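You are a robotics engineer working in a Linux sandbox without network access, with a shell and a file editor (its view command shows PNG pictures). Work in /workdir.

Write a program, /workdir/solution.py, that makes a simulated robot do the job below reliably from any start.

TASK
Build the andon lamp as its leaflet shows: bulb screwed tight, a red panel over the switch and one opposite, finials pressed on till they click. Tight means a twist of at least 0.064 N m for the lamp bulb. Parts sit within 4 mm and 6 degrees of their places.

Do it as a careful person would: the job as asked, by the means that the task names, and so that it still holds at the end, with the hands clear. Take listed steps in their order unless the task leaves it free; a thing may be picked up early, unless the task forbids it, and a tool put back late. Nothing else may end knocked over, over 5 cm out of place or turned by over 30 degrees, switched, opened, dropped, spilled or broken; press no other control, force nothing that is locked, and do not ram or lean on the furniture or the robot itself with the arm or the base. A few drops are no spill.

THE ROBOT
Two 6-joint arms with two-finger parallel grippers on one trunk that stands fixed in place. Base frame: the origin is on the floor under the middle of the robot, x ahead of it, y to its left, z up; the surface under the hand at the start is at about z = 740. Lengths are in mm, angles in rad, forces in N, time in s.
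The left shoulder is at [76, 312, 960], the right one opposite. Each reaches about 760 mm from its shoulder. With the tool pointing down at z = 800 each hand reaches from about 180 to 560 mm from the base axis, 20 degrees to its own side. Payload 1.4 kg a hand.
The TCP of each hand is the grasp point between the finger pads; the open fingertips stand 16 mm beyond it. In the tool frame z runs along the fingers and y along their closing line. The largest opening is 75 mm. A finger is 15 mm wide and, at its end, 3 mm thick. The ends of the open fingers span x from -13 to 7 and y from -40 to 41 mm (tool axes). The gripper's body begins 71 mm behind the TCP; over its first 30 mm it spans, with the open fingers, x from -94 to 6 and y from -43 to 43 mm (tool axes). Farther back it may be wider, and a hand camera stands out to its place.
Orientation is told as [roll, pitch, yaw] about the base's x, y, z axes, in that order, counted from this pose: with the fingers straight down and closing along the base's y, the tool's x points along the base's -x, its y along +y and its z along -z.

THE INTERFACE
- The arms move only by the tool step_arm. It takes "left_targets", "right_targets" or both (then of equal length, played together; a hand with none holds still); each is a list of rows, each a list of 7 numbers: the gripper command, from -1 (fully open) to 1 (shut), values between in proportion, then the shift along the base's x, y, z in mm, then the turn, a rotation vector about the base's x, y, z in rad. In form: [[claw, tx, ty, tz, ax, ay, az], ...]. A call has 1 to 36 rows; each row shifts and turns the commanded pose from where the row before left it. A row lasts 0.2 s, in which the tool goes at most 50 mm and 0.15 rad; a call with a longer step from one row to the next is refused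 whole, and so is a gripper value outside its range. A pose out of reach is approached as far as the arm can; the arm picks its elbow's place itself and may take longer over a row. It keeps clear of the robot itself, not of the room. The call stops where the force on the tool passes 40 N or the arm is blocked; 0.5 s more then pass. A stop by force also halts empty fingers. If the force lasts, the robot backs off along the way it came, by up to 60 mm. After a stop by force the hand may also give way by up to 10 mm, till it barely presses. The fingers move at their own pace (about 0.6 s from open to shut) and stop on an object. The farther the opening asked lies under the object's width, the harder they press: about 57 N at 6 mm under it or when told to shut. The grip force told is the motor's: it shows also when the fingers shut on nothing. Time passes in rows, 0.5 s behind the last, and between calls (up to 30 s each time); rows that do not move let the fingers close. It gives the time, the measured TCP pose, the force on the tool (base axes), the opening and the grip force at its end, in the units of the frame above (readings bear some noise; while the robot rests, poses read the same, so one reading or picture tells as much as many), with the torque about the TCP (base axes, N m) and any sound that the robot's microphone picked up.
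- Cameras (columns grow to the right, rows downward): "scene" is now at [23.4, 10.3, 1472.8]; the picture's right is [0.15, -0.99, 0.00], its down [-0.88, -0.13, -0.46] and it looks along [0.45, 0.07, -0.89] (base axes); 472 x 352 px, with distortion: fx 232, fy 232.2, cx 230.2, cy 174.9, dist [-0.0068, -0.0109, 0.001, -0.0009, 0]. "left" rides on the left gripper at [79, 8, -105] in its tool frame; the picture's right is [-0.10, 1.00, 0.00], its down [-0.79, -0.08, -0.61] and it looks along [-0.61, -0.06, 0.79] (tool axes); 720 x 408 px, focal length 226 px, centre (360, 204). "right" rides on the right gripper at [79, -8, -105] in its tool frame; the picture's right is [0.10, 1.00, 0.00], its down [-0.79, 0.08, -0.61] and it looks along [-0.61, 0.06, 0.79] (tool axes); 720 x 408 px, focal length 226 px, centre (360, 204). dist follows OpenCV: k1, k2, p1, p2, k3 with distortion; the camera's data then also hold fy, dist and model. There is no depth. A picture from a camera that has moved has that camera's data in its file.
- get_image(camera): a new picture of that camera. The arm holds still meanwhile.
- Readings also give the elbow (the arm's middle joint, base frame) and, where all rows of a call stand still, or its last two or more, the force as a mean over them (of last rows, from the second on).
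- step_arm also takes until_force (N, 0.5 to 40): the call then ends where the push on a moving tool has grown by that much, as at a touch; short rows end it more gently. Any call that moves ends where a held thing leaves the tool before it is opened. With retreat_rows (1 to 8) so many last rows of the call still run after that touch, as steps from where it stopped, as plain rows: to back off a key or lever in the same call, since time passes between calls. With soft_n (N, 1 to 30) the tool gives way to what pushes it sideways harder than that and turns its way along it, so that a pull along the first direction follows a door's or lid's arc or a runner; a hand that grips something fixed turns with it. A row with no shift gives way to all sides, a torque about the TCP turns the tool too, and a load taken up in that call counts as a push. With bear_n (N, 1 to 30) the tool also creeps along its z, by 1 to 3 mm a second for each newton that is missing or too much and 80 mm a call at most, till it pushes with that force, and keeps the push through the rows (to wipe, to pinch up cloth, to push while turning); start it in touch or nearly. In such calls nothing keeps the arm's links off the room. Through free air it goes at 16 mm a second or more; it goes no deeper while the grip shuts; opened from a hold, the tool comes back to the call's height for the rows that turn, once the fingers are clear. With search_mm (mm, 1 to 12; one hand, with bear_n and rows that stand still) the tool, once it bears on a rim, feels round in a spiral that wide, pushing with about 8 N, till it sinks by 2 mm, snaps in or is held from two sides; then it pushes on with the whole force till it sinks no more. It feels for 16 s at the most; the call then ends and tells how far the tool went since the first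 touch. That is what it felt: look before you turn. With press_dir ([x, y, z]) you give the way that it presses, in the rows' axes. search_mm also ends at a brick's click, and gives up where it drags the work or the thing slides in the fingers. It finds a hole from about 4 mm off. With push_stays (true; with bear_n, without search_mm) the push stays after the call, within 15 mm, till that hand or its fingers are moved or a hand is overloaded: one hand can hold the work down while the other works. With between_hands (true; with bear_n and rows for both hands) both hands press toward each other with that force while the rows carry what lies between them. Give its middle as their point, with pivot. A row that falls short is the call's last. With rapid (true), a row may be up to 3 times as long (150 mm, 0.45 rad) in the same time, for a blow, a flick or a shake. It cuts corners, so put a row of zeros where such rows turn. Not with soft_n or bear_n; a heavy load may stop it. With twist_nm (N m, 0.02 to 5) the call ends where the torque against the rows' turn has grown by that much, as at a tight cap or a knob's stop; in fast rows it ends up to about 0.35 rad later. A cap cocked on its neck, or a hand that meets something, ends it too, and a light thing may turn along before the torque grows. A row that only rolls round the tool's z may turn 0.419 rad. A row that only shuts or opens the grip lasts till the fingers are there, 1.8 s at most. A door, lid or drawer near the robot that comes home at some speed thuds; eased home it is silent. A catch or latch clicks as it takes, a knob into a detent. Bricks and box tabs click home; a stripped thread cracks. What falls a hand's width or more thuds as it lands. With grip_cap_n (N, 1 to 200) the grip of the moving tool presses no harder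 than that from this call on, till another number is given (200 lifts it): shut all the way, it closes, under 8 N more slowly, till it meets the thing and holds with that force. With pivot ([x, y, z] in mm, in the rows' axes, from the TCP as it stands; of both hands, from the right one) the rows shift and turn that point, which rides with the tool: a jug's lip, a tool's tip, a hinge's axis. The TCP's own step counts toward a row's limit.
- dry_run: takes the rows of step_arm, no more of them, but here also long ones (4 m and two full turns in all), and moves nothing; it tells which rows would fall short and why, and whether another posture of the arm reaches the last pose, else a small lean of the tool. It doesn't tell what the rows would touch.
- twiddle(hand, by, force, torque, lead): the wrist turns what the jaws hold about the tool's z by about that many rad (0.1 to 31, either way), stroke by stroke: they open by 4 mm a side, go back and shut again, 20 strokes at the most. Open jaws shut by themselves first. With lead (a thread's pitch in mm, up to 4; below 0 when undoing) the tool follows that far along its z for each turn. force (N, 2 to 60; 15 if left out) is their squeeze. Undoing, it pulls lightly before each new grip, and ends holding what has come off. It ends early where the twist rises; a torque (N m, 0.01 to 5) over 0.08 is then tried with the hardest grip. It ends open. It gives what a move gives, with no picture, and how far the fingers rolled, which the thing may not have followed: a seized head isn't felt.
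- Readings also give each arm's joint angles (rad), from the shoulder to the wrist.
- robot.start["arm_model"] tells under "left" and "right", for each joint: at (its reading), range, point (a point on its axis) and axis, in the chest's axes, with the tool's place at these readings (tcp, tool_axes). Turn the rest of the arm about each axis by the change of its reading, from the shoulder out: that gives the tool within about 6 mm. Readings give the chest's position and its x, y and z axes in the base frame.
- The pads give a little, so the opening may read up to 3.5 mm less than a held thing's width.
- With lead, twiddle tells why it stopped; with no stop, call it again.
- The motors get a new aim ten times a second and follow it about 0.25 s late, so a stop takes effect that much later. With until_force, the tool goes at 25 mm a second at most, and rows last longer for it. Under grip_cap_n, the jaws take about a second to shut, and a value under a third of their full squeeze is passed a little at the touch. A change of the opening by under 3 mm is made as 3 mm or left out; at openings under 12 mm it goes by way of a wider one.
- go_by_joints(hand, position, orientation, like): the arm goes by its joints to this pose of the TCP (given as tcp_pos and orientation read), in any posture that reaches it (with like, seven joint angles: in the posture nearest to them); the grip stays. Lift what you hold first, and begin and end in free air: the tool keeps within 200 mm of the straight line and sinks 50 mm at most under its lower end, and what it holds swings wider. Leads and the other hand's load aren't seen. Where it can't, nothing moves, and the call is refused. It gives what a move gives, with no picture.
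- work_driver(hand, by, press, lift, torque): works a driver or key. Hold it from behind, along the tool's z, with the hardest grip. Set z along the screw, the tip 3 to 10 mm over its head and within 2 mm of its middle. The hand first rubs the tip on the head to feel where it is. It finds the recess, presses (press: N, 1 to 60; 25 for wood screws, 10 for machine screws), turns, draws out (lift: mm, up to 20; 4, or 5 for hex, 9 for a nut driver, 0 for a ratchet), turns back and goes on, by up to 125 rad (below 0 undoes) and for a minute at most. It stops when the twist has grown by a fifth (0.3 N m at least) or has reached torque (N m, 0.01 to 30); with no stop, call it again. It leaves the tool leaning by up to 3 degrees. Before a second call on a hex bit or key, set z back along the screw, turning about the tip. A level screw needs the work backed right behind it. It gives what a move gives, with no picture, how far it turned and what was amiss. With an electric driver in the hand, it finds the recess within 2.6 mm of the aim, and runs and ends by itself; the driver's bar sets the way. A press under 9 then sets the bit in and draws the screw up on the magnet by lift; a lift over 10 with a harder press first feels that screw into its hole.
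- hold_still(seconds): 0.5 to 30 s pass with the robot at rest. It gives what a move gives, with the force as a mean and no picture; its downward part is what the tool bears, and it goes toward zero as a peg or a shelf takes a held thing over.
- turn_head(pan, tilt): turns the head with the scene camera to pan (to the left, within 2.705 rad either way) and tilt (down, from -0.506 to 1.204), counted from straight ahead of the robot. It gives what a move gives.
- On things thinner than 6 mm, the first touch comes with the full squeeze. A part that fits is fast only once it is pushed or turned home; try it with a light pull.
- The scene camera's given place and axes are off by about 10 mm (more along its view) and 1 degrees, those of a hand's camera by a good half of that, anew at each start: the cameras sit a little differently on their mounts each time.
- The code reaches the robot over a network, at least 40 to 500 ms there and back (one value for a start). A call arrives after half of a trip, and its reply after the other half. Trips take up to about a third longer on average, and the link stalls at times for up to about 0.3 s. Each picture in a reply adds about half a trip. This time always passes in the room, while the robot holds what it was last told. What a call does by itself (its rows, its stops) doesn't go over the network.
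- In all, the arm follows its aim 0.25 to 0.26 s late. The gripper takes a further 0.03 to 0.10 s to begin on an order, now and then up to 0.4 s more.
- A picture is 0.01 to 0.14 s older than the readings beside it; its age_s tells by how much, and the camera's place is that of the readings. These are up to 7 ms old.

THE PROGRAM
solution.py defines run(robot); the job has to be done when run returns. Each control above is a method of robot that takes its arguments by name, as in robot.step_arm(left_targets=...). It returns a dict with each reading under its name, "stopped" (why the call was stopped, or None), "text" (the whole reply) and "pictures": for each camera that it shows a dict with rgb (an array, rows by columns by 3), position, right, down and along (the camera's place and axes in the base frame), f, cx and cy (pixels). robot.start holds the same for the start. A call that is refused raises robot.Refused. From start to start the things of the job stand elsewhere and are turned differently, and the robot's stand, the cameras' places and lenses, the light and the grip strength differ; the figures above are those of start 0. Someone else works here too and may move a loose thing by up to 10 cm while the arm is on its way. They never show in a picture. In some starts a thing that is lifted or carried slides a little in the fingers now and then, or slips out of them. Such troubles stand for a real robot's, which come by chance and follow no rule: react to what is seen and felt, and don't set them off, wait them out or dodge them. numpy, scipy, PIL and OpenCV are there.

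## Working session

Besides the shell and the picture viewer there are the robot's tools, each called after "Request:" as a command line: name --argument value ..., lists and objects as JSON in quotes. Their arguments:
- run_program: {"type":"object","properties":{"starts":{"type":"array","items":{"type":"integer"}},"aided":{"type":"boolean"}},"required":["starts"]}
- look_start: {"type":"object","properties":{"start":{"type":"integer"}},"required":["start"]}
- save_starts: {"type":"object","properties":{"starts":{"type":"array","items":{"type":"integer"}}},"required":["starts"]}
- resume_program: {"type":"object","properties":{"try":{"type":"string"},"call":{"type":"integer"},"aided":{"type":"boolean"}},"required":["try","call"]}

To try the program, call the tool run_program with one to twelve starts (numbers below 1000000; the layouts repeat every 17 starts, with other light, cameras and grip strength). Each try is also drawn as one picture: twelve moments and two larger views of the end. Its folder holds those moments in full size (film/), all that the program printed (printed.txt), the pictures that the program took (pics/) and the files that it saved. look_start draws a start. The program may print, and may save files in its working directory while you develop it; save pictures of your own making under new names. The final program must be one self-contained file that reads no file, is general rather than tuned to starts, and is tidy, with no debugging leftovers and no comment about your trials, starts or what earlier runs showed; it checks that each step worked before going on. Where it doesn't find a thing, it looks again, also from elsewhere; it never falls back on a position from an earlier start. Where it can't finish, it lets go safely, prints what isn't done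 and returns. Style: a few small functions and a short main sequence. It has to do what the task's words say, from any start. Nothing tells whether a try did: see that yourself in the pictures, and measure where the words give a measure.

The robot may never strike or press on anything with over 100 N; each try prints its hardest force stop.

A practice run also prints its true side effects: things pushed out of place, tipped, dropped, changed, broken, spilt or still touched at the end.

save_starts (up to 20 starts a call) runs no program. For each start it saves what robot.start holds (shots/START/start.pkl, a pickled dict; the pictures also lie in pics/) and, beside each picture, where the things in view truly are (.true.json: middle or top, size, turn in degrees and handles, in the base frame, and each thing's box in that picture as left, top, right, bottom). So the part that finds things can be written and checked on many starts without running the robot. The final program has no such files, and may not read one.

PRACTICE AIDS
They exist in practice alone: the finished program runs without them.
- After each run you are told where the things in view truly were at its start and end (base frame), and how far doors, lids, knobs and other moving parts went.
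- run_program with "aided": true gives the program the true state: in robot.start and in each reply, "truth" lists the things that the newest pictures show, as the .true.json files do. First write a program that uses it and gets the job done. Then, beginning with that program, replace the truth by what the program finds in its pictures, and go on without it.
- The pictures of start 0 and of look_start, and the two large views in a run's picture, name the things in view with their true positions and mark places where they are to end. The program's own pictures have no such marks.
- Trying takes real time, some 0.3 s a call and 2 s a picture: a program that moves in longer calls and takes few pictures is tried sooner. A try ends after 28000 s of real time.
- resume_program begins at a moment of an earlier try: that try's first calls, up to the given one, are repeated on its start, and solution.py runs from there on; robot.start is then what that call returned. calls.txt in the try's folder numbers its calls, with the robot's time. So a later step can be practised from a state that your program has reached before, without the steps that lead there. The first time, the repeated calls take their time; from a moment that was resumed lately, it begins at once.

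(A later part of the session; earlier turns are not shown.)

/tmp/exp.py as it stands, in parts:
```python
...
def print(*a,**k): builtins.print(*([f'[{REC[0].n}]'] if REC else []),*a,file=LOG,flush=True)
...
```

Request:
run_program --starts '[162,163,164,165,166,167,168,169,170,171,172,174]'

```text
start 162: the program ran to its end; ended at 3686 s after 1040 calls; force stops 0; side effects: none; picture: runs/040_start162/film.png
truly, at the start (base frame, mm): battery pack middle [313.0, -56.0, 759.0], turned -167.0 degrees; bulb holder middle [391.0, -170.0, 766.0], turned -21.0 degrees; lamp post middle [565.0, -70.0, 839.0], turned -90.0 degrees; red lamp panel middle [333.0, 270.0, 813.0], turned -90.0 degrees; plain rail middle [440.0, 375.0, 756.0], turned 0.0 degrees; lamp post middle [565.0, -130.0, 839.0], turned -90.0 degrees; cream lamp panel middle [403.0, 270.0, 813.0], turned -90.0 degrees; plain rail middle [455.0, 620.0, 749.0], turned 152.0 degrees; lamp post middle [565.0, -190.0, 839.0], turned -90.0 degrees; red lamp panel middle [473.0, 270.0, 813.0], turned -90.0 degrees; lipped rail middle [440.0, 465.0, 762.0], turned 0.0 degrees; lamp post middle [565.0, -250.0, 839.0], turned -90.0 degrees; cream lamp panel middle [543.0, 270.0, 813.0], turned -90.0 degrees; lipped rail middle [440.0, 510.0, 762.0], turned 0.0 degrees; lamp bulb middle [484.0, -283.0, 767.0], turned 14.0 degrees; brass finial middle [428.0, -107.0, 760.0], turned -7.0 degrees
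truly, at the end (base frame, mm): lamp post middle [504.0, 161.0, 855.0], turned -87.0 degrees; red lamp panel middle [507.0, 106.0, 849.0], turned -87.0 degrees; plain rail middle [448.0, 157.0, 917.0], turned 3.0 degrees; lamp post middle [510.0, 51.0, 855.0], turned -87.0 degrees; cream lamp panel middle [449.0, 158.0, 849.0], turned 3.0 degrees; plain rail middle [455.0, 49.0, 918.0], turned 3.0 degrees; lamp post middle [394.0, 155.0, 855.0], turned 3.0 degrees; red lamp panel middle [397.0, 100.0, 849.0], turned -87.0 degrees; lipped rail middle [507.0, 106.0, 923.0], turned -87.0 degrees; lamp post middle [400.0, 46.0, 855.0], turned -87.0 degrees; cream lamp panel middle [456.0, 48.0, 849.0], turned 3.0 degrees; lipped rail middle [397.0, 100.0, 923.0], turned -87.0 degrees; brass finial middle [504.0, 161.0, 944.0], turned 85.0 degrees; brass finial middle [510.0, 51.0, 944.0], turned 4.0 degrees; brass finial middle [394.0, 155.0, 944.0], turned 176.0 degrees; brass finial middle [400.0, 46.0, 944.0], turned 149.0 degrees
Setback in the step to put in a holder: the holder does not go in.
Setback in the step to put in a holder: the holder does not go in.
Setback in the step to put in a holder: the holder does not go in.
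Setback in the step to put in a post: the post does not go in.
Setback in the step to put in a post: the post does not go in.
Setback in the step to put in a post: the post does not go in.
Setback in the step to put in a red panel: the red panel does not go in.
Setback in the step to put in a red panel: the red panel does not go in.
Setback in the step to put in a red panel: the red panel does not go in.
Setback in the step to put in a red panel: the red panel does not go in.
Setback in the step to put in a red panel: the red panel does not go in.
Setback in the step to put in a red panel: the red panel does not go in.
Setback in the step to put in a red panel: the red panel does not go in.
Setback in the step to put in a red panel: the red panel does not go in.
Setback in the step to put in a cream panel: the cream panel is not where it was.
Setback in the step to put in a cream panel: the cream panel is not where it was.
Setback in the step to put in a cream panel: the cream panel is not where it was.
Setback in the step to put in a cream panel: the cream panel is not where it was.
Setback in the step to put in a plain rail: the plain rail is not where it was.
Setback in the step to put in a plain rail: the plain rail is not where it was.
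Setback in the step to put in a plain rail: the plain rail does not go in.
Setback in the step to put in a lipped rail: the lipped rail does not go in.
Setback in the step to press on a finial: the lamp is not where it was.
Setback in the step to press on a finial: the finial is not where it was.
Setback in the step to press on a finial: the finial does not snap on.
Setback in the step to press on a finial: the finial is not where it was.
Setback in the step to press on a finial: the finial is not where it was.

start 163: the program ran to its end; ended at 2180 s after 658 calls; force stops 0; side effects: none; picture: runs/040_start163/film.png
truly, at the start (base frame, mm): battery pack middle [394.0, -32.0, 759.0], turned 107.0 degrees; bulb holder middle [498.0, -88.0, 766.0], turned 125.0 degrees; lamp post middle [565.0, -20.0, 839.0], turned -90.0 degrees; red lamp panel middle [333.0, 320.0, 813.0], turned -90.0 degrees; plain rail middle [440.0, 425.0, 756.0], turned 0.0 degrees; lamp post middle [565.0, -80.0, 839.0], turned -90.0 degrees; cream lamp panel middle [403.0, 320.0, 813.0], turned -90.0 degrees; plain rail middle [440.0, 470.0, 756.0], turned 0.0 degrees; lamp post middle [565.0, -140.0, 839.0], turned -90.0 degrees; red lamp panel middle [473.0, 320.0, 813.0], turned -90.0 degrees; lipped rail middle [440.0, 515.0, 762.0], turned 0.0 degrees; lamp post middle [565.0, -200.0, 839.0], turned -90.0 degrees; cream lamp panel middle [543.0, 320.0, 813.0], turned -90.0 degrees; lipped rail middle [448.0, 616.0, 758.0], turned -133.0 degrees; lamp bulb middle [428.0, -175.0, 767.0], turned 74.0 degrees; brass finial middle [286.0, -46.0, 760.0], turned -2.0 degrees
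truly, at the end (base frame, mm): bulb holder middle [451.0, 151.0, 796.0], turned -178.0 degrees; lamp post middle [504.0, 207.0, 855.0], turned -89.0 degrees; red lamp panel middle [506.0, 152.0, 849.0], turned -88.0 degrees; plain rail middle [449.0, 205.0, 917.0], turned 1.0 degrees; lamp post middle [507.0, 97.0, 855.0], turned -89.0 degrees; cream lamp panel middle [450.0, 206.0, 849.0], turned 1.0 degrees; plain rail middle [452.0, 96.0, 917.0], turned 2.0 degrees; lamp post middle [395.0, 205.0, 855.0], turned 1.0 degrees; red lamp panel middle [396.0, 149.0, 849.0], turned -88.0 degrees; lipped rail middle [395.0, 149.0, 923.0], turned -88.0 degrees; lamp post middle [397.0, 94.0, 855.0], turned -88.0 degrees; cream lamp panel middle [452.0, 96.0, 849.0], turned -178.0 degrees; lipped rail middle [506.0, 152.0, 923.0], turned 92.0 degrees; lamp bulb middle [451.0, 151.0, 822.0], turned -168.0 degrees; brass finial middle [504.0, 207.0, 944.0], turned 41.0 degrees; brass finial middle [397.0, 94.0, 944.0], turned 56.0 degrees
Setback in the step to screw in a bulb: the bulb is not where it was.
Setback in the step to put in a lipped rail: the lipped rail does not go in.
Setback in the step to press on a finial: the finial does not snap on.

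start 164: the program ran to its end; ended at 2030 s after 628 calls; force stops 0; side effects: none; picture: runs/040_start164/film.png
truly, at the start (base frame, mm): battery pack middle [271.0, -151.0, 759.0], turned 92.0 degrees; bulb holder middle [405.0, -161.0, 766.0], turned -37.0 degrees; lamp post middle [515.0, -120.0, 839.0], turned -90.0 degrees; red lamp panel middle [283.0, 220.0, 813.0], turned -90.0 degrees; plain rail middle [390.0, 325.0, 756.0], turned 0.0 degrees; lamp post middle [515.0, -180.0, 839.0], turned -90.0 degrees; cream lamp panel middle [353.0, 220.0, 813.0], turned -90.0 degrees; plain rail middle [460.0, 563.0, 745.0], turned -18.0 degrees; lamp post middle [515.0, -240.0, 839.0], turned -90.0 degrees; red lamp panel middle [423.0, 220.0, 813.0], turned -90.0 degrees; lipped rail middle [360.0, 380.0, 762.0], turned 174.0 degrees; lamp post middle [515.0, -300.0, 839.0], turned -90.0 degrees; cream lamp panel middle [493.0, 220.0, 813.0], turned -90.0 degrees; lipped rail middle [390.0, 460.0, 762.0], turned 0.0 degrees; lamp bulb middle [459.0, -338.0, 767.0], turned 66.0 degrees; brass finial middle [263.0, 38.0, 760.0], turned -116.0 degrees
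truly, at the end (base frame, mm): bulb holder middle [440.0, 50.0, 796.0], turned 180.0 degrees; lamp post middle [495.0, 106.0, 855.0], turned -90.0 degrees; red lamp panel middle [385.0, 51.0, 849.0], turned -91.0 degrees; plain rail middle [441.0, 105.0, 917.0], turned 0.0 degrees; lamp post middle [495.0, -5.0, 855.0], turned -90.0 degrees; plain rail middle [439.0, -4.0, 917.0], turned -1.0 degrees; lamp post middle [385.0, 106.0, 855.0], turned -90.0 degrees; red lamp panel middle [496.0, 50.0, 849.0], turned -90.0 degrees; lipped rail middle [385.0, 51.0, 923.0], turned 89.0 degrees; lamp post middle [385.0, -4.0, 855.0], turned -90.0 degrees; cream lamp panel middle [440.0, -5.0, 849.0], turned 0.0 degrees; lipped rail middle [495.0, 50.0, 923.0], turned 90.0 degrees; lamp bulb middle [440.0, 50.0, 822.0], turned 171.0 degrees; brass finial middle [495.0, 106.0, 944.0], turned 61.0 degrees; brass finial middle [385.0, 106.0, 944.0], turned 56.0 degrees; brass finial middle [385.0, -4.0, 944.0], turned -157.0 degrees
Setback in the step to screw in a bulb: the bulb is not where it was.
Setback in the step to put in a cream panel: the cream panel does not go in.
Setback in the step to press on a finial: the fingers do not get round the finial.

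start 165: the program ran to its end; ended at 2478 s after 728 calls; force stops 0; side effects: none; picture: runs/040_start165/film.png
truly, at the start (base frame, mm): battery pack middle [322.0, -86.0, 759.0], turned 9.0 degrees; bulb holder middle [291.0, -261.0, 766.0], turned 99.0 degrees; lamp post middle [565.0, -170.0, 839.0], turned -90.0 degrees; red lamp panel middle [333.0, 170.0, 813.0], turned -90.0 degrees; plain rail middle [440.0, 275.0, 756.0], turned 0.0 degrees; lamp post middle [565.0, -230.0, 839.0], turned -90.0 degrees; cream lamp panel middle [403.0, 170.0, 813.0], turned -90.0 degrees; plain rail middle [381.0, 322.0, 756.0], turned 5.0 degrees; lamp post middle [565.0, -290.0, 839.0], turned -90.0 degrees; red lamp panel middle [473.0, 170.0, 813.0], turned -90.0 degrees; lipped rail middle [344.0, 392.0, 762.0], turned -177.0 degrees; lamp post middle [565.0, -350.0, 839.0], turned -90.0 degrees; cream lamp panel middle [543.0, 170.0, 813.0], turned -90.0 degrees; lipped rail middle [368.0, 488.0, 754.0], turned 30.0 degrees; lamp bulb middle [423.0, -408.0, 767.0], turned -18.0 degrees; brass finial middle [362.0, 77.0, 760.0], turned 95.0 degrees
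truly, at the end (base frame, mm): lamp post middle [509.0, 55.0, 855.0], turned -91.0 degrees; red lamp panel middle [508.0, 1.0, 849.0], turned -91.0 degrees; plain rail middle [455.0, 56.0, 917.0], turned -1.0 degrees; lamp post middle [507.0, -55.0, 855.0], turned -91.0 degrees; cream lamp panel middle [455.0, 57.0, 849.0], turned -2.0 degrees; plain rail middle [452.0, -54.0, 918.0], turned -1.0 degrees; lamp post middle [400.0, 58.0, 855.0], turned -1.0 degrees; red lamp panel middle [398.0, 3.0, 849.0], turned -91.0 degrees; lipped rail middle [508.0, 0.0, 923.0], turned -91.0 degrees; lamp post middle [397.0, -52.0, 855.0], turned -91.0 degrees; cream lamp panel middle [452.0, -54.0, 849.0], turned -1.0 degrees; lipped rail middle [398.0, 2.0, 923.0], turned -91.0 degrees; brass finial middle [509.0, 55.0, 944.0], turned 23.0 degrees; brass finial middle [400.0, 58.0, 944.0], turned -108.0 degrees; brass finial middle [397.0, -52.0, 944.0], turned -103.0 degrees; brass finial middle [507.0, -55.0, 944.0], turned 24.0 degrees
Setback in the step to put in a post: the post does not go in.
Setback in the step to put in a cream panel: the cream panel does not go in.
Setback in the step to press on a finial: the finial is not where it was.
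Setback in the step to press on a finial: the left arm was stopped: it fell short.
Setback in the step to press on a finial: the finial does not go in.

start 166: the program ran to its end; ended at 2181 s after 650 calls; force stops 0; side effects: none; picture: runs/040_start166/film.png
truly, at the start (base frame, mm): battery pack middle [270.0, -195.0, 759.0], turned 171.0 degrees; bulb holder middle [448.0, -220.0, 766.0], turned 100.0 degrees; lamp post middle [515.0, -120.0, 839.0], turned -90.0 degrees; red lamp panel middle [283.0, 220.0, 813.0], turned -90.0 degrees; plain rail middle [390.0, 325.0, 756.0], turned 0.0 degrees; lamp post middle [515.0, -180.0, 839.0], turned -90.0 degrees; cream lamp panel middle [353.0, 220.0, 813.0], turned -90.0 degrees; plain rail middle [316.0, 401.0, 756.0], turned -177.0 degrees; lamp post middle [515.0, -240.0, 839.0], turned -90.0 degrees; red lamp panel middle [423.0, 220.0, 813.0], turned -90.0 degrees; lipped rail middle [383.0, 533.0, 751.0], turned 31.0 degrees; lamp post middle [515.0, -300.0, 839.0], turned -90.0 degrees; cream lamp panel middle [493.0, 220.0, 813.0], turned -90.0 degrees; lipped rail middle [390.0, 460.0, 762.0], turned 0.0 degrees; lamp bulb middle [562.0, -239.0, 767.0], turned 86.0 degrees; brass finial middle [345.0, -220.0, 760.0], turned -104.0 degrees
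truly, at the end (base frame, mm): bulb holder middle [439.0, 49.0, 796.0], turned -179.0 degrees; lamp post middle [495.0, -5.0, 855.0], turned -90.0 degrees; red lamp panel middle [385.0, 50.0, 849.0], turned -90.0 degrees; plain rail middle [440.0, -5.0, 917.0], turned 0.0 degrees; lamp post middle [494.0, 105.0, 855.0], turned -179.0 degrees; plain rail middle [439.0, 105.0, 917.0], turned -180.0 degrees; lamp post middle [384.0, 104.0, 855.0], turned -89.0 degrees; red lamp panel middle [495.0, 51.0, 849.0], turned -89.0 degrees; lipped rail middle [495.0, 50.0, 923.0], turned -90.0 degrees; lamp post middle [385.0, -6.0, 855.0], turned 0.0 degrees; cream lamp panel middle [440.0, -5.0, 849.0], turned 0.0 degrees; lipped rail middle [384.0, 49.0, 923.0], turned -90.0 degrees; lamp bulb middle [439.0, 49.0, 822.0], turned 174.0 degrees; brass finial middle [385.0, -6.0, 944.0], turned -132.0 degrees; brass finial middle [495.0, -5.0, 944.0], turned -105.0 degrees; brass finial middle [494.0, 105.0, 944.0], turned -105.0 degrees
Setback in the step to put in a post: the post does not go in.

start 167: the program ran to its end; ended at 2206 s after 656 calls; force stops 0; side effects: none; picture: runs/040_start167/film.png
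truly, at the start (base frame, mm): battery pack middle [558.0, 72.0, 759.0], turned -126.0 degrees; bulb holder middle [421.0, -220.0, 766.0], turned 151.0 degrees; lamp post middle [515.0, -170.0, 839.0], turned -90.0 degrees; red lamp panel middle [283.0, 170.0, 813.0], turned -90.0 degrees; plain rail middle [455.0, 293.0, 756.0], turned 150.0 degrees; lamp post middle [515.0, -230.0, 839.0], turned -90.0 degrees; cream lamp panel middle [353.0, 170.0, 813.0], turned -90.0 degrees; plain rail middle [426.0, 513.0, 745.0], turned -154.0 degrees; lamp post middle [515.0, -290.0, 839.0], turned -90.0 degrees; red lamp panel middle [423.0, 170.0, 813.0], turned -90.0 degrees; lipped rail middle [279.0, 367.0, 762.0], turned 90.0 degrees; lamp post middle [515.0, -350.0, 839.0], turned -90.0 degrees; cream lamp panel middle [493.0, 170.0, 813.0], turned -90.0 degrees; lipped rail middle [408.0, 390.0, 762.0], turned 13.0 degrees; lamp bulb middle [528.0, -402.0, 767.0], turned 24.0 degrees; brass finial middle [239.0, 20.0, 760.0], turned 93.0 degrees
truly, at the end (base frame, mm): lamp post middle [496.0, 55.0, 855.0], turned -90.0 degrees; red lamp panel middle [496.0, 0.0, 849.0], turned -91.0 degrees; plain rail middle [441.0, 54.0, 917.0], turned -180.0 degrees; lamp post middle [495.0, -55.0, 855.0], turned -90.0 degrees; cream lamp panel middle [441.0, 55.0, 849.0], turned 0.0 degrees; plain rail middle [441.0, -55.0, 917.0], turned -180.0 degrees; lamp post middle [386.0, 55.0, 855.0], turned -90.0 degrees; red lamp panel middle [385.0, 0.0, 849.0], turned -90.0 degrees; lipped rail middle [386.0, 0.0, 923.0], turned -90.0 degrees; lamp post middle [385.0, -55.0, 855.0], turned -90.0 degrees; cream lamp panel middle [440.0, -55.0, 849.0], turned 0.0 degrees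; lipped rail middle [496.0, -1.0, 923.0], turned -90.0 degrees; brass finial middle [385.0, -55.0, 944.0], turned -49.0 degrees; brass finial middle [386.0, 55.0, 944.0], turned -138.0 degrees; brass finial middle [496.0, 55.0, 944.0], turned -42.0 degrees; brass finial middle [495.0, -55.0, 944.0], turned -116.0 degrees
Setback in the step to make room: the finial is not where it was.
Setback in the step to put in a holder: the holder does not go in.
Setback in the step to put in a holder: the holder does not go in.
Setback in the step to put in a post: the post does not go in.
Setback in the step to press on a finial: the finial is not where it was.

start 168: the program ran to its end; ended at 2350 s after 648 calls; force stops 0; side effects: none; picture: runs/040_start168/film.png
truly, at the start (base frame, mm): battery pack middle [337.0, -113.0, 759.0], turned -64.0 degrees; bulb holder middle [242.0, -82.0, 766.0], turned -60.0 degrees; lamp post middle [515.0, -70.0, 839.0], turned -90.0 degrees; red lamp panel middle [283.0, 270.0, 813.0], turned -90.0 degrees; plain rail middle [390.0, 375.0, 756.0], turned 0.0 degrees; lamp post middle [515.0, -130.0, 839.0], turned -90.0 degrees; cream lamp panel middle [353.0, 270.0, 813.0], turned -90.0 degrees; plain rail middle [390.0, 420.0, 756.0], turned 0.0 degrees; lamp post middle [515.0, -190.0, 839.0], turned -90.0 degrees; red lamp panel middle [423.0, 270.0, 813.0], turned -90.0 degrees; lipped rail middle [509.0, 482.0, 762.0], turned 89.0 degrees; lamp post middle [515.0, -250.0, 839.0], turned -90.0 degrees; cream lamp panel middle [493.0, 270.0, 813.0], turned -90.0 degrees; lipped rail middle [388.0, 608.0, 751.0], turned -66.0 degrees; lamp bulb middle [256.0, -203.0, 767.0], turned -60.0 degrees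; brass finial middle [265.0, 106.0, 760.0], turned 139.0 degrees
truly, at the end (base frame, mm): bulb holder middle [440.0, 100.0, 796.0], turned -90.0 degrees; lamp post middle [495.0, 155.0, 855.0], turned -90.0 degrees; red lamp panel middle [385.0, 101.0, 849.0], turned -90.0 degrees; plain rail middle [440.0, 45.0, 917.0], turned 0.0 degrees; lamp post middle [385.0, 155.0, 855.0], turned 0.0 degrees; cream lamp panel middle [440.0, 155.0, 849.0], turned 0.0 degrees; plain rail middle [440.0, 155.0, 917.0], turned 0.0 degrees; lamp post middle [495.0, 45.0, 855.0], turned 180.0 degrees; red lamp panel middle [495.0, 101.0, 849.0], turned -90.0 degrees; lipped rail middle [385.0, 100.0, 923.0], turned -90.0 degrees; lamp post middle [385.0, 45.0, 855.0], turned 0.0 degrees; cream lamp panel middle [441.0, 45.0, 849.0], turned 0.0 degrees; lipped rail middle [495.0, 100.0, 923.0], turned 91.0 degrees; lamp bulb middle [440.0, 100.0, 822.0], turned -172.0 degrees; brass finial middle [495.0, 155.0, 944.0], turned -179.0 degrees; brass finial middle [495.0, 45.0, 944.0], turned -17.0 degrees
Setback in the step to screw in a bulb: the bulb is not where it was.
Setback in the step to screw in a bulb: the bulb does not sit in its seat.
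Setback in the step to screw in a bulb: the bulb does not go in.
Setback in the step to put in a post: the post does not go in.
Setback in the step to press on a finial: the finial does not snap on.

start 169: the program ran to its end; ended at 2530 s after 742 calls; force stops 0; side effects: none; picture: runs/040_start169/film.png
truly, at the start (base frame, mm): battery pack middle [429.0, -64.0, 759.0], turned -109.0 degrees; bulb holder middle [296.0, 20.0, 766.0], turned 50.0 degrees; lamp post middle [565.0, -20.0, 839.0], turned -90.0 degrees; red lamp panel middle [333.0, 320.0, 813.0], turned -90.0 degrees; plain rail middle [440.0, 425.0, 756.0], turned 0.0 degrees; lamp post middle [565.0, -80.0, 839.0], turned -90.0 degrees; cream lamp panel middle [403.0, 320.0, 813.0], turned -90.0 degrees; plain rail middle [440.0, 470.0, 756.0], turned 0.0 degrees; lamp post middle [565.0, -140.0, 839.0], turned -90.0 degrees; red lamp panel middle [473.0, 320.0, 813.0], turned -90.0 degrees; lipped rail middle [503.0, 560.0, 762.0], turned -53.0 degrees; lamp post middle [565.0, -200.0, 839.0], turned -90.0 degrees; cream lamp panel middle [543.0, 320.0, 813.0], turned -90.0 degrees; lipped rail middle [404.0, 650.0, 751.0], turned -180.0 degrees; lamp bulb middle [320.0, -185.0, 767.0], turned 175.0 degrees; brass finial middle [315.0, -100.0, 760.0], turned -131.0 degrees
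truly, at the end (base frame, mm): bulb holder middle [451.0, 152.0, 796.0], turned -177.0 degrees; lamp post middle [398.0, 95.0, 855.0], turned -88.0 degrees; red lamp panel middle [506.0, 154.0, 849.0], turned -88.0 degrees; plain rail middle [453.0, 97.0, 918.0], turned 2.0 degrees; lamp post middle [504.0, 209.0, 855.0], turned -88.0 degrees; cream lamp panel middle [449.0, 207.0, 849.0], turned 3.0 degrees; plain rail middle [449.0, 206.0, 917.0], turned 2.0 degrees; lamp post middle [509.0, 99.0, 855.0], turned -88.0 degrees; red lamp panel middle [396.0, 151.0, 849.0], turned -88.0 degrees; lipped rail middle [507.0, 154.0, 923.0], turned -88.0 degrees; lamp post middle [394.0, 205.0, 855.0], turned 2.0 degrees; cream lamp panel middle [453.0, 97.0, 849.0], turned -178.0 degrees; lipped rail middle [396.0, 150.0, 923.0], turned 92.0 degrees; lamp bulb middle [451.0, 152.0, 822.0], turned 174.0 degrees; brass finial middle [504.0, 209.0, 944.0], turned -3.0 degrees; brass finial middle [509.0, 99.0, 944.0], turned -69.0 degrees
Setback in the step to put in a red panel: the left arm was stopped: it fell short.
Setback in the step to put in a red panel: the red panel does not go in.
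Setback in the step to put in a cream panel: the cream panel does not go in.
Setback in the step to put in a plain rail: the plain rail does not go in.
Setback in the step to put in a plain rail: the plain rail does not go in.
Setback in the step to press on a finial: the fingers do not get round the finial.

start 170: the program ran to its end; ended at 1938 s after 609 calls; force stops 0; side effects: none; picture: runs/040_start170/film.png
truly, at the start (base frame, mm): battery pack middle [257.0, -17.0, 759.0], turned 159.0 degrees; bulb holder middle [248.0, -198.0, 766.0], turned -104.0 degrees; lamp post middle [515.0, -120.0, 839.0], turned -90.0 degrees; red lamp panel middle [283.0, 220.0, 813.0], turned -90.0 degrees; plain rail middle [390.0, 325.0, 756.0], turned 0.0 degrees; lamp post middle [515.0, -180.0, 839.0], turned -90.0 degrees; cream lamp panel middle [353.0, 220.0, 813.0], turned -90.0 degrees; plain rail middle [390.0, 370.0, 756.0], turned 0.0 degrees; lamp post middle [515.0, -240.0, 839.0], turned -90.0 degrees; red lamp panel middle [423.0, 220.0, 813.0], turned -90.0 degrees; lipped rail middle [483.0, 474.0, 762.0], turned -82.0 degrees; lamp post middle [515.0, -300.0, 839.0], turned -90.0 degrees; cream lamp panel middle [493.0, 220.0, 813.0], turned -90.0 degrees; lipped rail middle [382.0, 495.0, 762.0], turned 36.0 degrees; lamp bulb middle [459.0, -310.0, 767.0], turned 30.0 degrees; brass finial middle [452.0, -57.0, 760.0], turned -174.0 degrees
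truly, at the end (base frame, mm): lamp post middle [495.0, 106.0, 855.0], turned -90.0 degrees; red lamp panel middle [385.0, 50.0, 849.0], turned -90.0 degrees; plain rail middle [441.0, -4.0, 917.0], turned 0.0 degrees; lamp post middle [495.0, -4.0, 855.0], turned -90.0 degrees; cream lamp panel middle [441.0, 106.0, 849.0], turned 0.0 degrees; plain rail middle [441.0, 105.0, 917.0], turned 0.0 degrees; lamp post middle [385.0, 105.0, 855.0], turned -90.0 degrees; red lamp panel middle [495.0, 51.0, 849.0], turned -90.0 degrees; lipped rail middle [385.0, 50.0, 923.0], turned -90.0 degrees; lamp post middle [386.0, -5.0, 855.0], turned -90.0 degrees; cream lamp panel middle [441.0, -5.0, 849.0], turned 1.0 degrees; lipped rail middle [495.0, 50.0, 923.0], turned -90.0 degrees; lamp bulb middle [440.0, 50.0, 822.0], turned 140.0 degrees; brass finial middle [386.0, -5.0, 944.0], turned -164.0 degrees; brass finial middle [385.0, 105.0, 944.0], turned -84.0 degrees; brass finial middle [495.0, 106.0, 944.0], turned -19.0 degrees
Setback in the step to press on a finial: the finial does not go in.
Setback in the step to press on a finial: the finial does not go in.

start 171: the program ran to its end; ended at 2331 s after 708 calls; force stops 0; side effects: none; picture: runs/040_start171/film.png
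truly, at the start (base frame, mm): battery pack middle [628.0, 41.0, 755.0], turned 91.0 degrees; bulb holder middle [306.0, -199.0, 766.0], turned -123.0 degrees; lamp post middle [565.0, -170.0, 839.0], turned -90.0 degrees; red lamp panel middle [333.0, 170.0, 813.0], turned -90.0 degrees; plain rail middle [389.0, 271.0, 756.0], turned -12.0 degrees; lamp post middle [565.0, -230.0, 839.0], turned -90.0 degrees; cream lamp panel middle [403.0, 170.0, 813.0], turned -90.0 degrees; plain rail middle [359.0, 419.0, 756.0], turned 172.0 degrees; lamp post middle [565.0, -290.0, 839.0], turned -90.0 degrees; red lamp panel middle [473.0, 170.0, 813.0], turned -90.0 degrees; lipped rail middle [563.0, 358.0, 762.0], turned -75.0 degrees; lamp post middle [565.0, -350.0, 839.0], turned -90.0 degrees; cream lamp panel middle [543.0, 170.0, 813.0], turned -90.0 degrees; lipped rail middle [427.0, 502.0, 751.0], turned -21.0 degrees; lamp bulb middle [326.0, -284.0, 767.0], turned 55.0 degrees; brass finial middle [448.0, 146.0, 760.0], turned 93.0 degrees
truly, at the end (base frame, mm): lamp post middle [515.0, 53.0, 855.0], turned -93.0 degrees; red lamp panel middle [512.0, -2.0, 849.0], turned -93.0 degrees; plain rail middle [460.0, 56.0, 917.0], turned -4.0 degrees; lamp post middle [509.0, -57.0, 855.0], turned -94.0 degrees; cream lamp panel middle [460.0, 56.0, 849.0], turned -3.0 degrees; plain rail middle [454.0, -54.0, 917.0], turned 177.0 degrees; lamp post middle [405.0, 60.0, 855.0], turned -3.0 degrees; red lamp panel middle [402.0, 4.0, 849.0], turned -93.0 degrees; lipped rail middle [511.0, -2.0, 923.0], turned -93.0 degrees; lamp post middle [399.0, -50.0, 855.0], turned -93.0 degrees; cream lamp panel middle [454.0, -54.0, 849.0], turned -3.0 degrees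; lipped rail middle [402.0, 4.0, 923.0], turned -93.0 degrees; brass finial middle [515.0, 53.0, 944.0], turned 72.0 degrees; brass finial middle [399.0, -50.0, 944.0], turned -33.0 degrees; brass finial middle [508.0, -57.0, 944.0], turned -13.0 degrees; brass finial middle [405.0, 60.0, 944.0], turned -130.0 degrees
Setback in the step to put in a cream panel: the cream panel does not go in.
Setback in the step to put in a cream panel: the cream panel does not go in.
Setback in the step to put in a cream panel: the cream panel does not go in.
Setback in the step to press on a finial: the finial is not where it was.

start 172: the program ran to its end; ended at 2264 s after 676 calls; force stops 0; side effects: none; picture: runs/040_start172/film.png
truly, at the start (base frame, mm): battery pack middle [664.0, 88.0, 748.0], turned 89.0 degrees; bulb holder middle [639.0, -173.0, 762.0], turned 140.0 degrees; lamp post middle [565.0, -120.0, 839.0], turned -90.0 degrees; red lamp panel middle [333.0, 220.0, 813.0], turned -90.0 degrees; plain rail middle [440.0, 325.0, 756.0], turned 0.0 degrees; lamp post middle [565.0, -180.0, 839.0], turned -90.0 degrees; cream lamp panel middle [403.0, 220.0, 813.0], turned -90.0 degrees; plain rail middle [525.0, 507.0, 754.0], turned -157.0 degrees; lamp post middle [565.0, -240.0, 839.0], turned -90.0 degrees; red lamp panel middle [473.0, 220.0, 813.0], turned -90.0 degrees; lipped rail middle [531.0, 416.0, 762.0], turned -6.0 degrees; lamp post middle [565.0, -300.0, 839.0], turned -90.0 degrees; cream lamp panel middle [543.0, 220.0, 813.0], turned -90.0 degrees; lipped rail middle [351.0, 484.0, 762.0], turned -129.0 degrees; lamp bulb middle [498.0, -407.0, 764.0], turned -71.0 degrees; brass finial middle [520.0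, -86.0, 760.0], turned 150.0 degrees
truly, at the end (base frame, mm): bulb holder middle [457.0, 51.0, 796.0], turned -179.0 degrees; lamp post middle [513.0, -3.0, 855.0], turned -90.0 degrees; red lamp panel middle [402.0, 52.0, 849.0], turned -90.0 degrees; plain rail middle [457.0, 107.0, 917.0], turned 0.0 degrees; lamp post middle [512.0, 107.0, 855.0], turned -90.0 degrees; plain rail middle [458.0, -3.0, 918.0], turned 180.0 degrees; lamp post middle [402.0, 106.0, 855.0], turned 0.0 degrees; red lamp panel middle [512.0, 52.0, 849.0], turned -90.0 degrees; lipped rail middle [512.0, 52.0, 923.0], turned -90.0 degrees; lamp post middle [402.0, -3.0, 855.0], turned -90.0 degrees; cream lamp panel middle [458.0, -3.0, 849.0], turned 0.0 degrees; lipped rail middle [402.0, 52.0, 923.0], turned 90.0 degrees; lamp bulb middle [457.0, 51.0, 822.0], turned 171.0 degrees; brass finial middle [402.0, -3.0, 944.0], turned -149.0 degrees; brass finial middle [512.0, 107.0, 944.0], turned -12.0 degrees; brass finial middle [402.0, 106.0, 944.0], turned 70.0 degrees
Setback in the step to put in a red panel: the red panel does not go in.

start 174: the program ran to its end; ended at 2040 s after 630 calls; force stops 0; side effects: none; picture: runs/040_start174/film.png
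truly, at the start (base frame, mm): battery pack middle [310.0, 202.0, 759.0], turned -76.0 degrees; bulb holder middle [264.0, 124.0, 766.0], turned -44.0 degrees; lamp post middle [515.0, -20.0, 839.0], turned -90.0 degrees; red lamp panel middle [283.0, 320.0, 813.0], turned -90.0 degrees; plain rail middle [257.0, 499.0, 756.0], turned 81.0 degrees; lamp post middle [515.0, -80.0, 839.0], turned -90.0 degrees; cream lamp panel middle [353.0, 320.0, 813.0], turned -90.0 degrees; plain rail middle [390.0, 470.0, 756.0], turned 0.0 degrees; lamp post middle [515.0, -140.0, 839.0], turned -90.0 degrees; red lamp panel middle [423.0, 320.0, 813.0], turned -90.0 degrees; lipped rail middle [390.0, 515.0, 762.0], turned 0.0 degrees; lamp post middle [515.0, -200.0, 839.0], turned -90.0 degrees; cream lamp panel middle [493.0, 320.0, 813.0], turned -90.0 degrees; lipped rail middle [422.0, 626.0, 749.0], turned 17.0 degrees; lamp bulb middle [276.0, -138.0, 767.0], turned -79.0 degrees; brass finial middle [565.0, -54.0, 760.0], turned -29.0 degrees
truly, at the end (base frame, mm): bulb holder middle [440.0, 150.0, 796.0], turned 1.0 degrees; lamp post middle [495.0, 205.0, 855.0], turned -90.0 degrees; red lamp panel middle [495.0, 151.0, 849.0], turned 90.0 degrees; plain rail middle [440.0, 95.0, 917.0], turned 0.0 degrees; lamp post middle [385.0, 95.0, 855.0], turned 0.0 degrees; cream lamp panel middle [440.0, 206.0, 849.0], turned 0.0 degrees; plain rail middle [440.0, 205.0, 917.0], turned 0.0 degrees; lamp post middle [385.0, 205.0, 855.0], turned -90.0 degrees; red lamp panel middle [385.0, 151.0, 849.0], turned -90.0 degrees; lipped rail middle [495.0, 150.0, 923.0], turned -90.0 degrees; lamp post middle [495.0, 95.0, 855.0], turned -180.0 degrees; cream lamp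 panel middle [441.0, 95.0, 849.0], turned 0.0 degrees; lipped rail middle [385.0, 151.0, 923.0], turned -90.0 degrees; lamp bulb middle [440.0, 150.0, 822.0], turned -123.0 degrees; brass finial middle [385.0, 95.0, 944.0], turned -26.0 degrees; brass finial middle [495.0, 95.0, 944.0], turned -83.0 degrees
Setback in the step to put in a red panel: the red panel does not go in.
Setback in the step to put in a red panel: the red panel does not go in.
```

```bash
cd /workdir && cmp solution.py final_c17.py && echo same && python ends.py 040 162 163 164 165 166 167 168 169 170 171 172 174 && ls -la v/ends.png && cat ends.py
```

```text
same
-rw-r--r-- 1 agent agent 2094164 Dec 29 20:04 v/ends.png
import sys,glob
from PIL import Image,ImageDraw
run=int(sys.argv[1]); S=list(map(int,sys.argv[2:])); ims=[]
for s in S:
    d=f'runs/{run:03d}_start{s}'; im=Image.open(sorted(glob.glob(d+'/film/*.png'))[-1]).convert('RGB').crop((130,50,510,260)).resize((532,294),Image.LANCZOS)
    ImageDraw.Draw(im).text((4,4),str(s),fill='yellow'); ims.append(im)
c=3; W=Image.new('RGB',(532*c,294*((len(ims)+c-1)//c)))
for k,im in enumerate(ims): W.paste(im,(532*(k%c),294*(k//c)))
W.save('v/ends.png')
```

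View /workdir/v/ends.png

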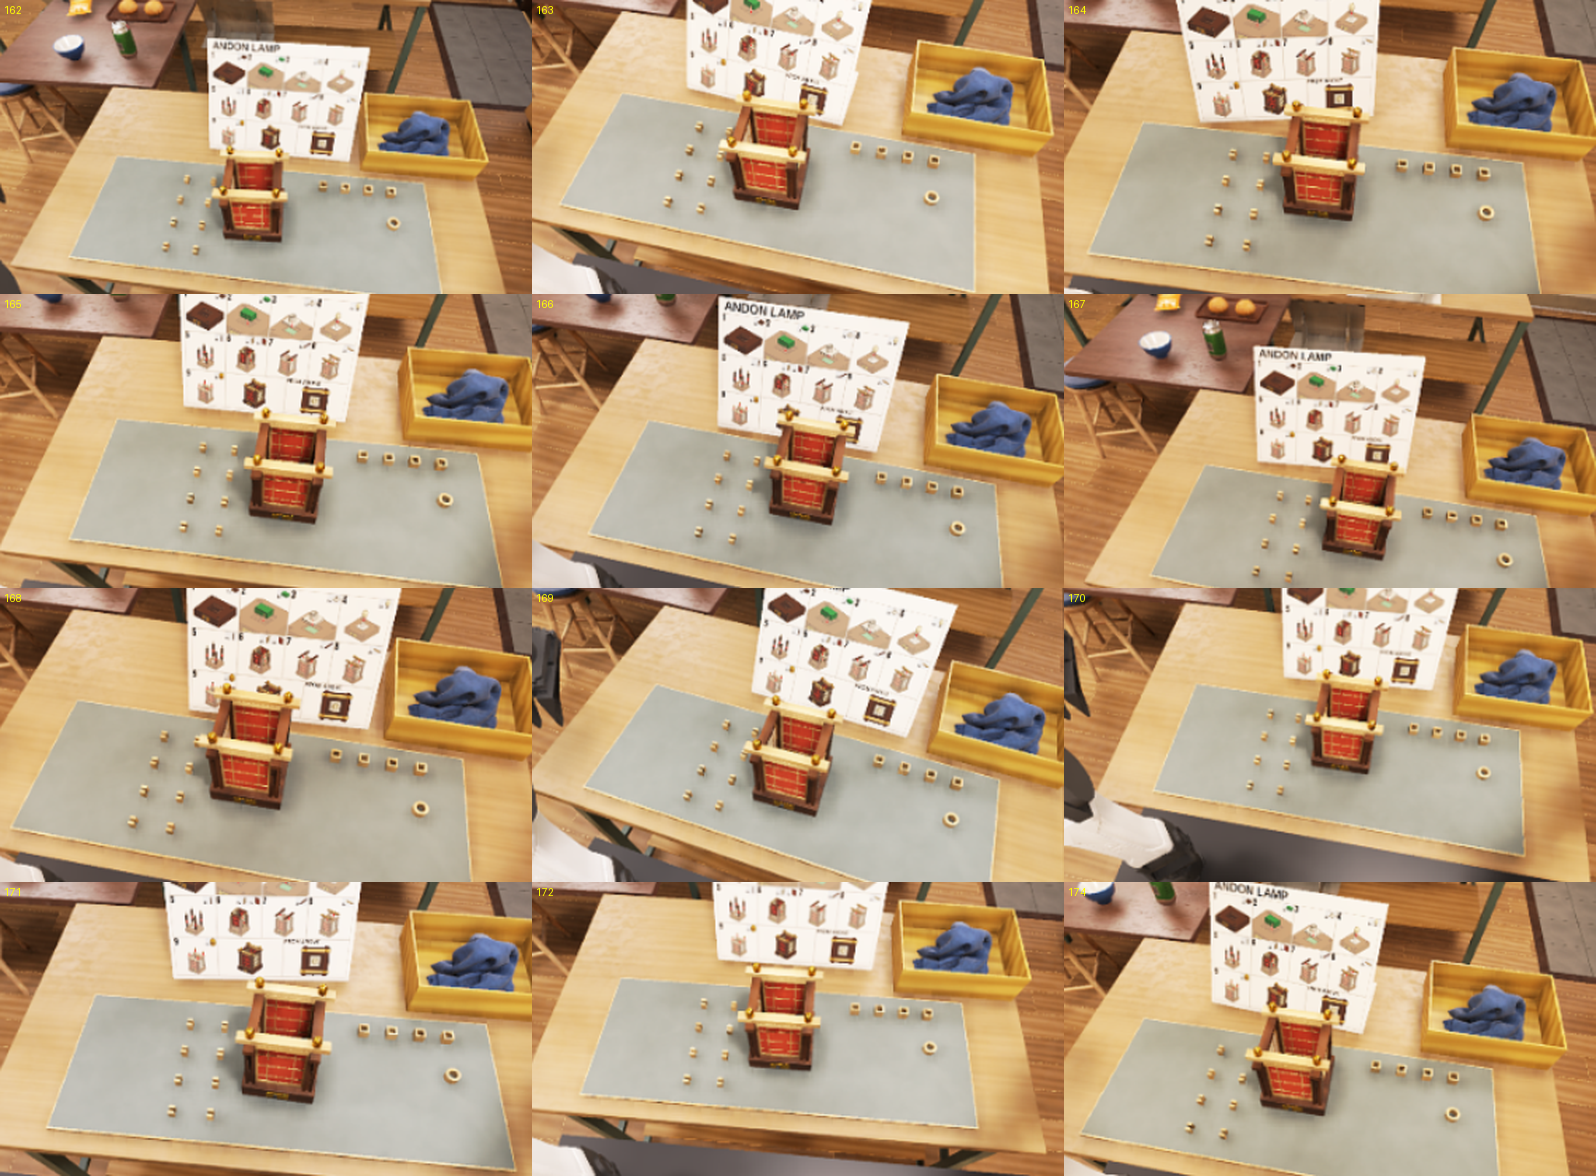

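```bash
cd /workdir && ls runs/040_start162 && ls runs/040_start162/film && for s in 162 163 164 165 166 167 168 169 170 171 172 174; do echo "== $s"; tail -n 60 runs/040_start$s/printed.txt | cut -c1-200; done
```

```text
calls.txt
film
film.png
pics
printed.txt
solution.py
00_0s.png
01_66s.png
02_213s.png
03_377s.png
04_643s.png
05_1005s.png
06_1520s.png
07_1747s.png
08_1956s.png
09_2414s.png
10_3316s.png
11_3686s.png
== 162
Setback in the step to put in a holder: the holder does not go in.
Setback in the step to put in a holder: the holder does not go in.
Setback in the step to put in a holder: the holder does not go in.
Setback in the step to put in a post: the post does not go in.
Setback in the step to put in a post: the post does not go in.
Setback in the step to put in a post: the post does not go in.
Setback in the step to put in a red panel: the red panel does not go in.
Setback in the step to put in a red panel: the red panel does not go in.
Setback in the step to put in a red panel: the red panel does not go in.
Setback in the step to put in a red panel: the red panel does not go in.
Setback in the step to put in a red panel: the red panel does not go in.
Setback in the step to put in a red panel: the red panel does not go in.
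Setback in the step to put in a red panel: the red panel does not go in.
Setback in the step to put in a red panel: the red panel does not go in.
Setback in the step to put in a cream panel: the cream panel is not where it was.
Setback in the step to put in a cream panel: the cream panel is not where it was.
Setback in the step to put in a cream panel: the cream panel is not where it was.
Setback in the step to put in a cream panel: the cream panel is not where it was.
Setback in the step to put in a plain rail: the plain rail is not where it was.
Setback in the step to put in a plain rail: the plain rail is not where it was.
Setback in the step to put in a plain rail: the plain rail does not go in.
Setback in the step to put in a lipped rail: the lipped rail does not go in.
Setback in the step to press on a finial: the lamp is not where it was.
Setback in the step to press on a finial: the finial is not where it was.
Setback in the step to press on a finial: the finial does not snap on.
Setback in the step to press on a finial: the finial is not where it was.
Setback in the step to press on a finial: the finial is not where it was.
== 163
Setback in the step to screw in a bulb: the bulb is not where it was.
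Setback in the step to put in a lipped rail: the lipped rail does not go in.
Setback in the step to press on a finial: the finial does not snap on.
== 164
Setback in the step to screw in a bulb: the bulb is not where it was.
Setback in the step to put in a cream panel: the cream panel does not go in.
Setback in the step to press on a finial: the fingers do not get round the finial.
== 165
Setback in the step to put in a post: the post does not go in.
Setback in the step to put in a cream panel: the cream panel does not go in.
Setback in the step to press on a finial: the finial is not where it was.
Setback in the step to press on a finial: the left arm was stopped: it fell short.
Setback in the step to press on a finial: the finial does not go in.
== 166
Setback in the step to put in a post: the post does not go in.
== 167
Setback in the step to make room: the finial is not where it was.
Setback in the step to put in a holder: the holder does not go in.
Setback in the step to put in a holder: the holder does not go in.
Setback in the step to put in a post: the post does not go in.
Setback in the step to press on a finial: the finial is not where it was.
== 168
Setback in the step to screw in a bulb: the bulb is not where it was.
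Setback in the step to screw in a bulb: the bulb does not sit in its seat.
Setback in the step to screw in a bulb: the bulb does not go in.
Setback in the step to put in a post: the post does not go in.
Setback in the step to press on a finial: the finial does not snap on.
== 169
Setback in the step to put in a red panel: the left arm was stopped: it fell short.
Setback in the step to put in a red panel: the red panel does not go in.
Setback in the step to put in a cream panel: the cream panel does not go in.
Setback in the step to put in a plain rail: the plain rail does not go in.
Setback in the step to put in a plain rail: the plain rail does not go in.
Setback in the step to press on a finial: the fingers do not get round the finial.
== 170
Setback in the step to press on a finial: the finial does not go in.
Setback in the step to press on a finial: the finial does not go in.
== 171
Setback in the step to put in a cream panel: the cream panel does not go in.
Setback in the step to put in a cream panel: the cream panel does not go in.
Setback in the step to put in a cream panel: the cream panel does not go in.
Setback in the step to press on a finial: the finial is not where it was.
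== 172
Setback in the step to put in a red panel: the red panel does not go in.
== 174
Setback in the step to put in a red panel: the red panel does not go in.
Setback in the step to put in a red panel: the red panel does not go in.
```

```bash
cd /workdir && head -n 5 runs/040_start166/calls.txt | cut -c1-300; echo ...; grep -n -i "twiddle\|twist" runs/040_start166/calls.txt | cut -c1-330 | head -20; echo; grep -n -i "click\|snap\|thud\|sound" runs/040_start166/calls.txt | cut -c1-300 | head; echo; grep -n "twiddle\|twist_nm\|def screw\|def tighten\|snap" solution.py | cut -c1-220; python -c "
from PIL import Image
print(Image.open('runs/040_start166/film.png').size)"; ls runs/040_start166/pics | tail -8
```

```text
1 4.9 s step_arm
2 5.0 s get_image
3 9.4 s step_arm
4 9.6 s get_image
5 10.7 s get_image
...


2287:    """Whether the part in a seat is made fast; for a finial, the last snap or pop that was heard tells."""
2289:        sounds, arm.heard = re.findall("snap|pop", arm.heard), ""
2291:            seat.fast = sounds[-1] == "snap"
2322:    """Pinches a finial that sits on its pin, and presses ever harder till it snaps on.
2344:        raise Setback("the finial does not snap on")
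2378:        arm.feel(tool, middle, [(0, STILL, STILL, push), (rows, STILL, -angle * Z, push)], twist_nm=BULB_TWIST)
2393:def screw_bulb(bench, seat):
(1280, 1000)
678_right.json
678_right.png
684_right.json
684_right.png
690_right.json
690_right.png
693_left.json
693_left.png
```

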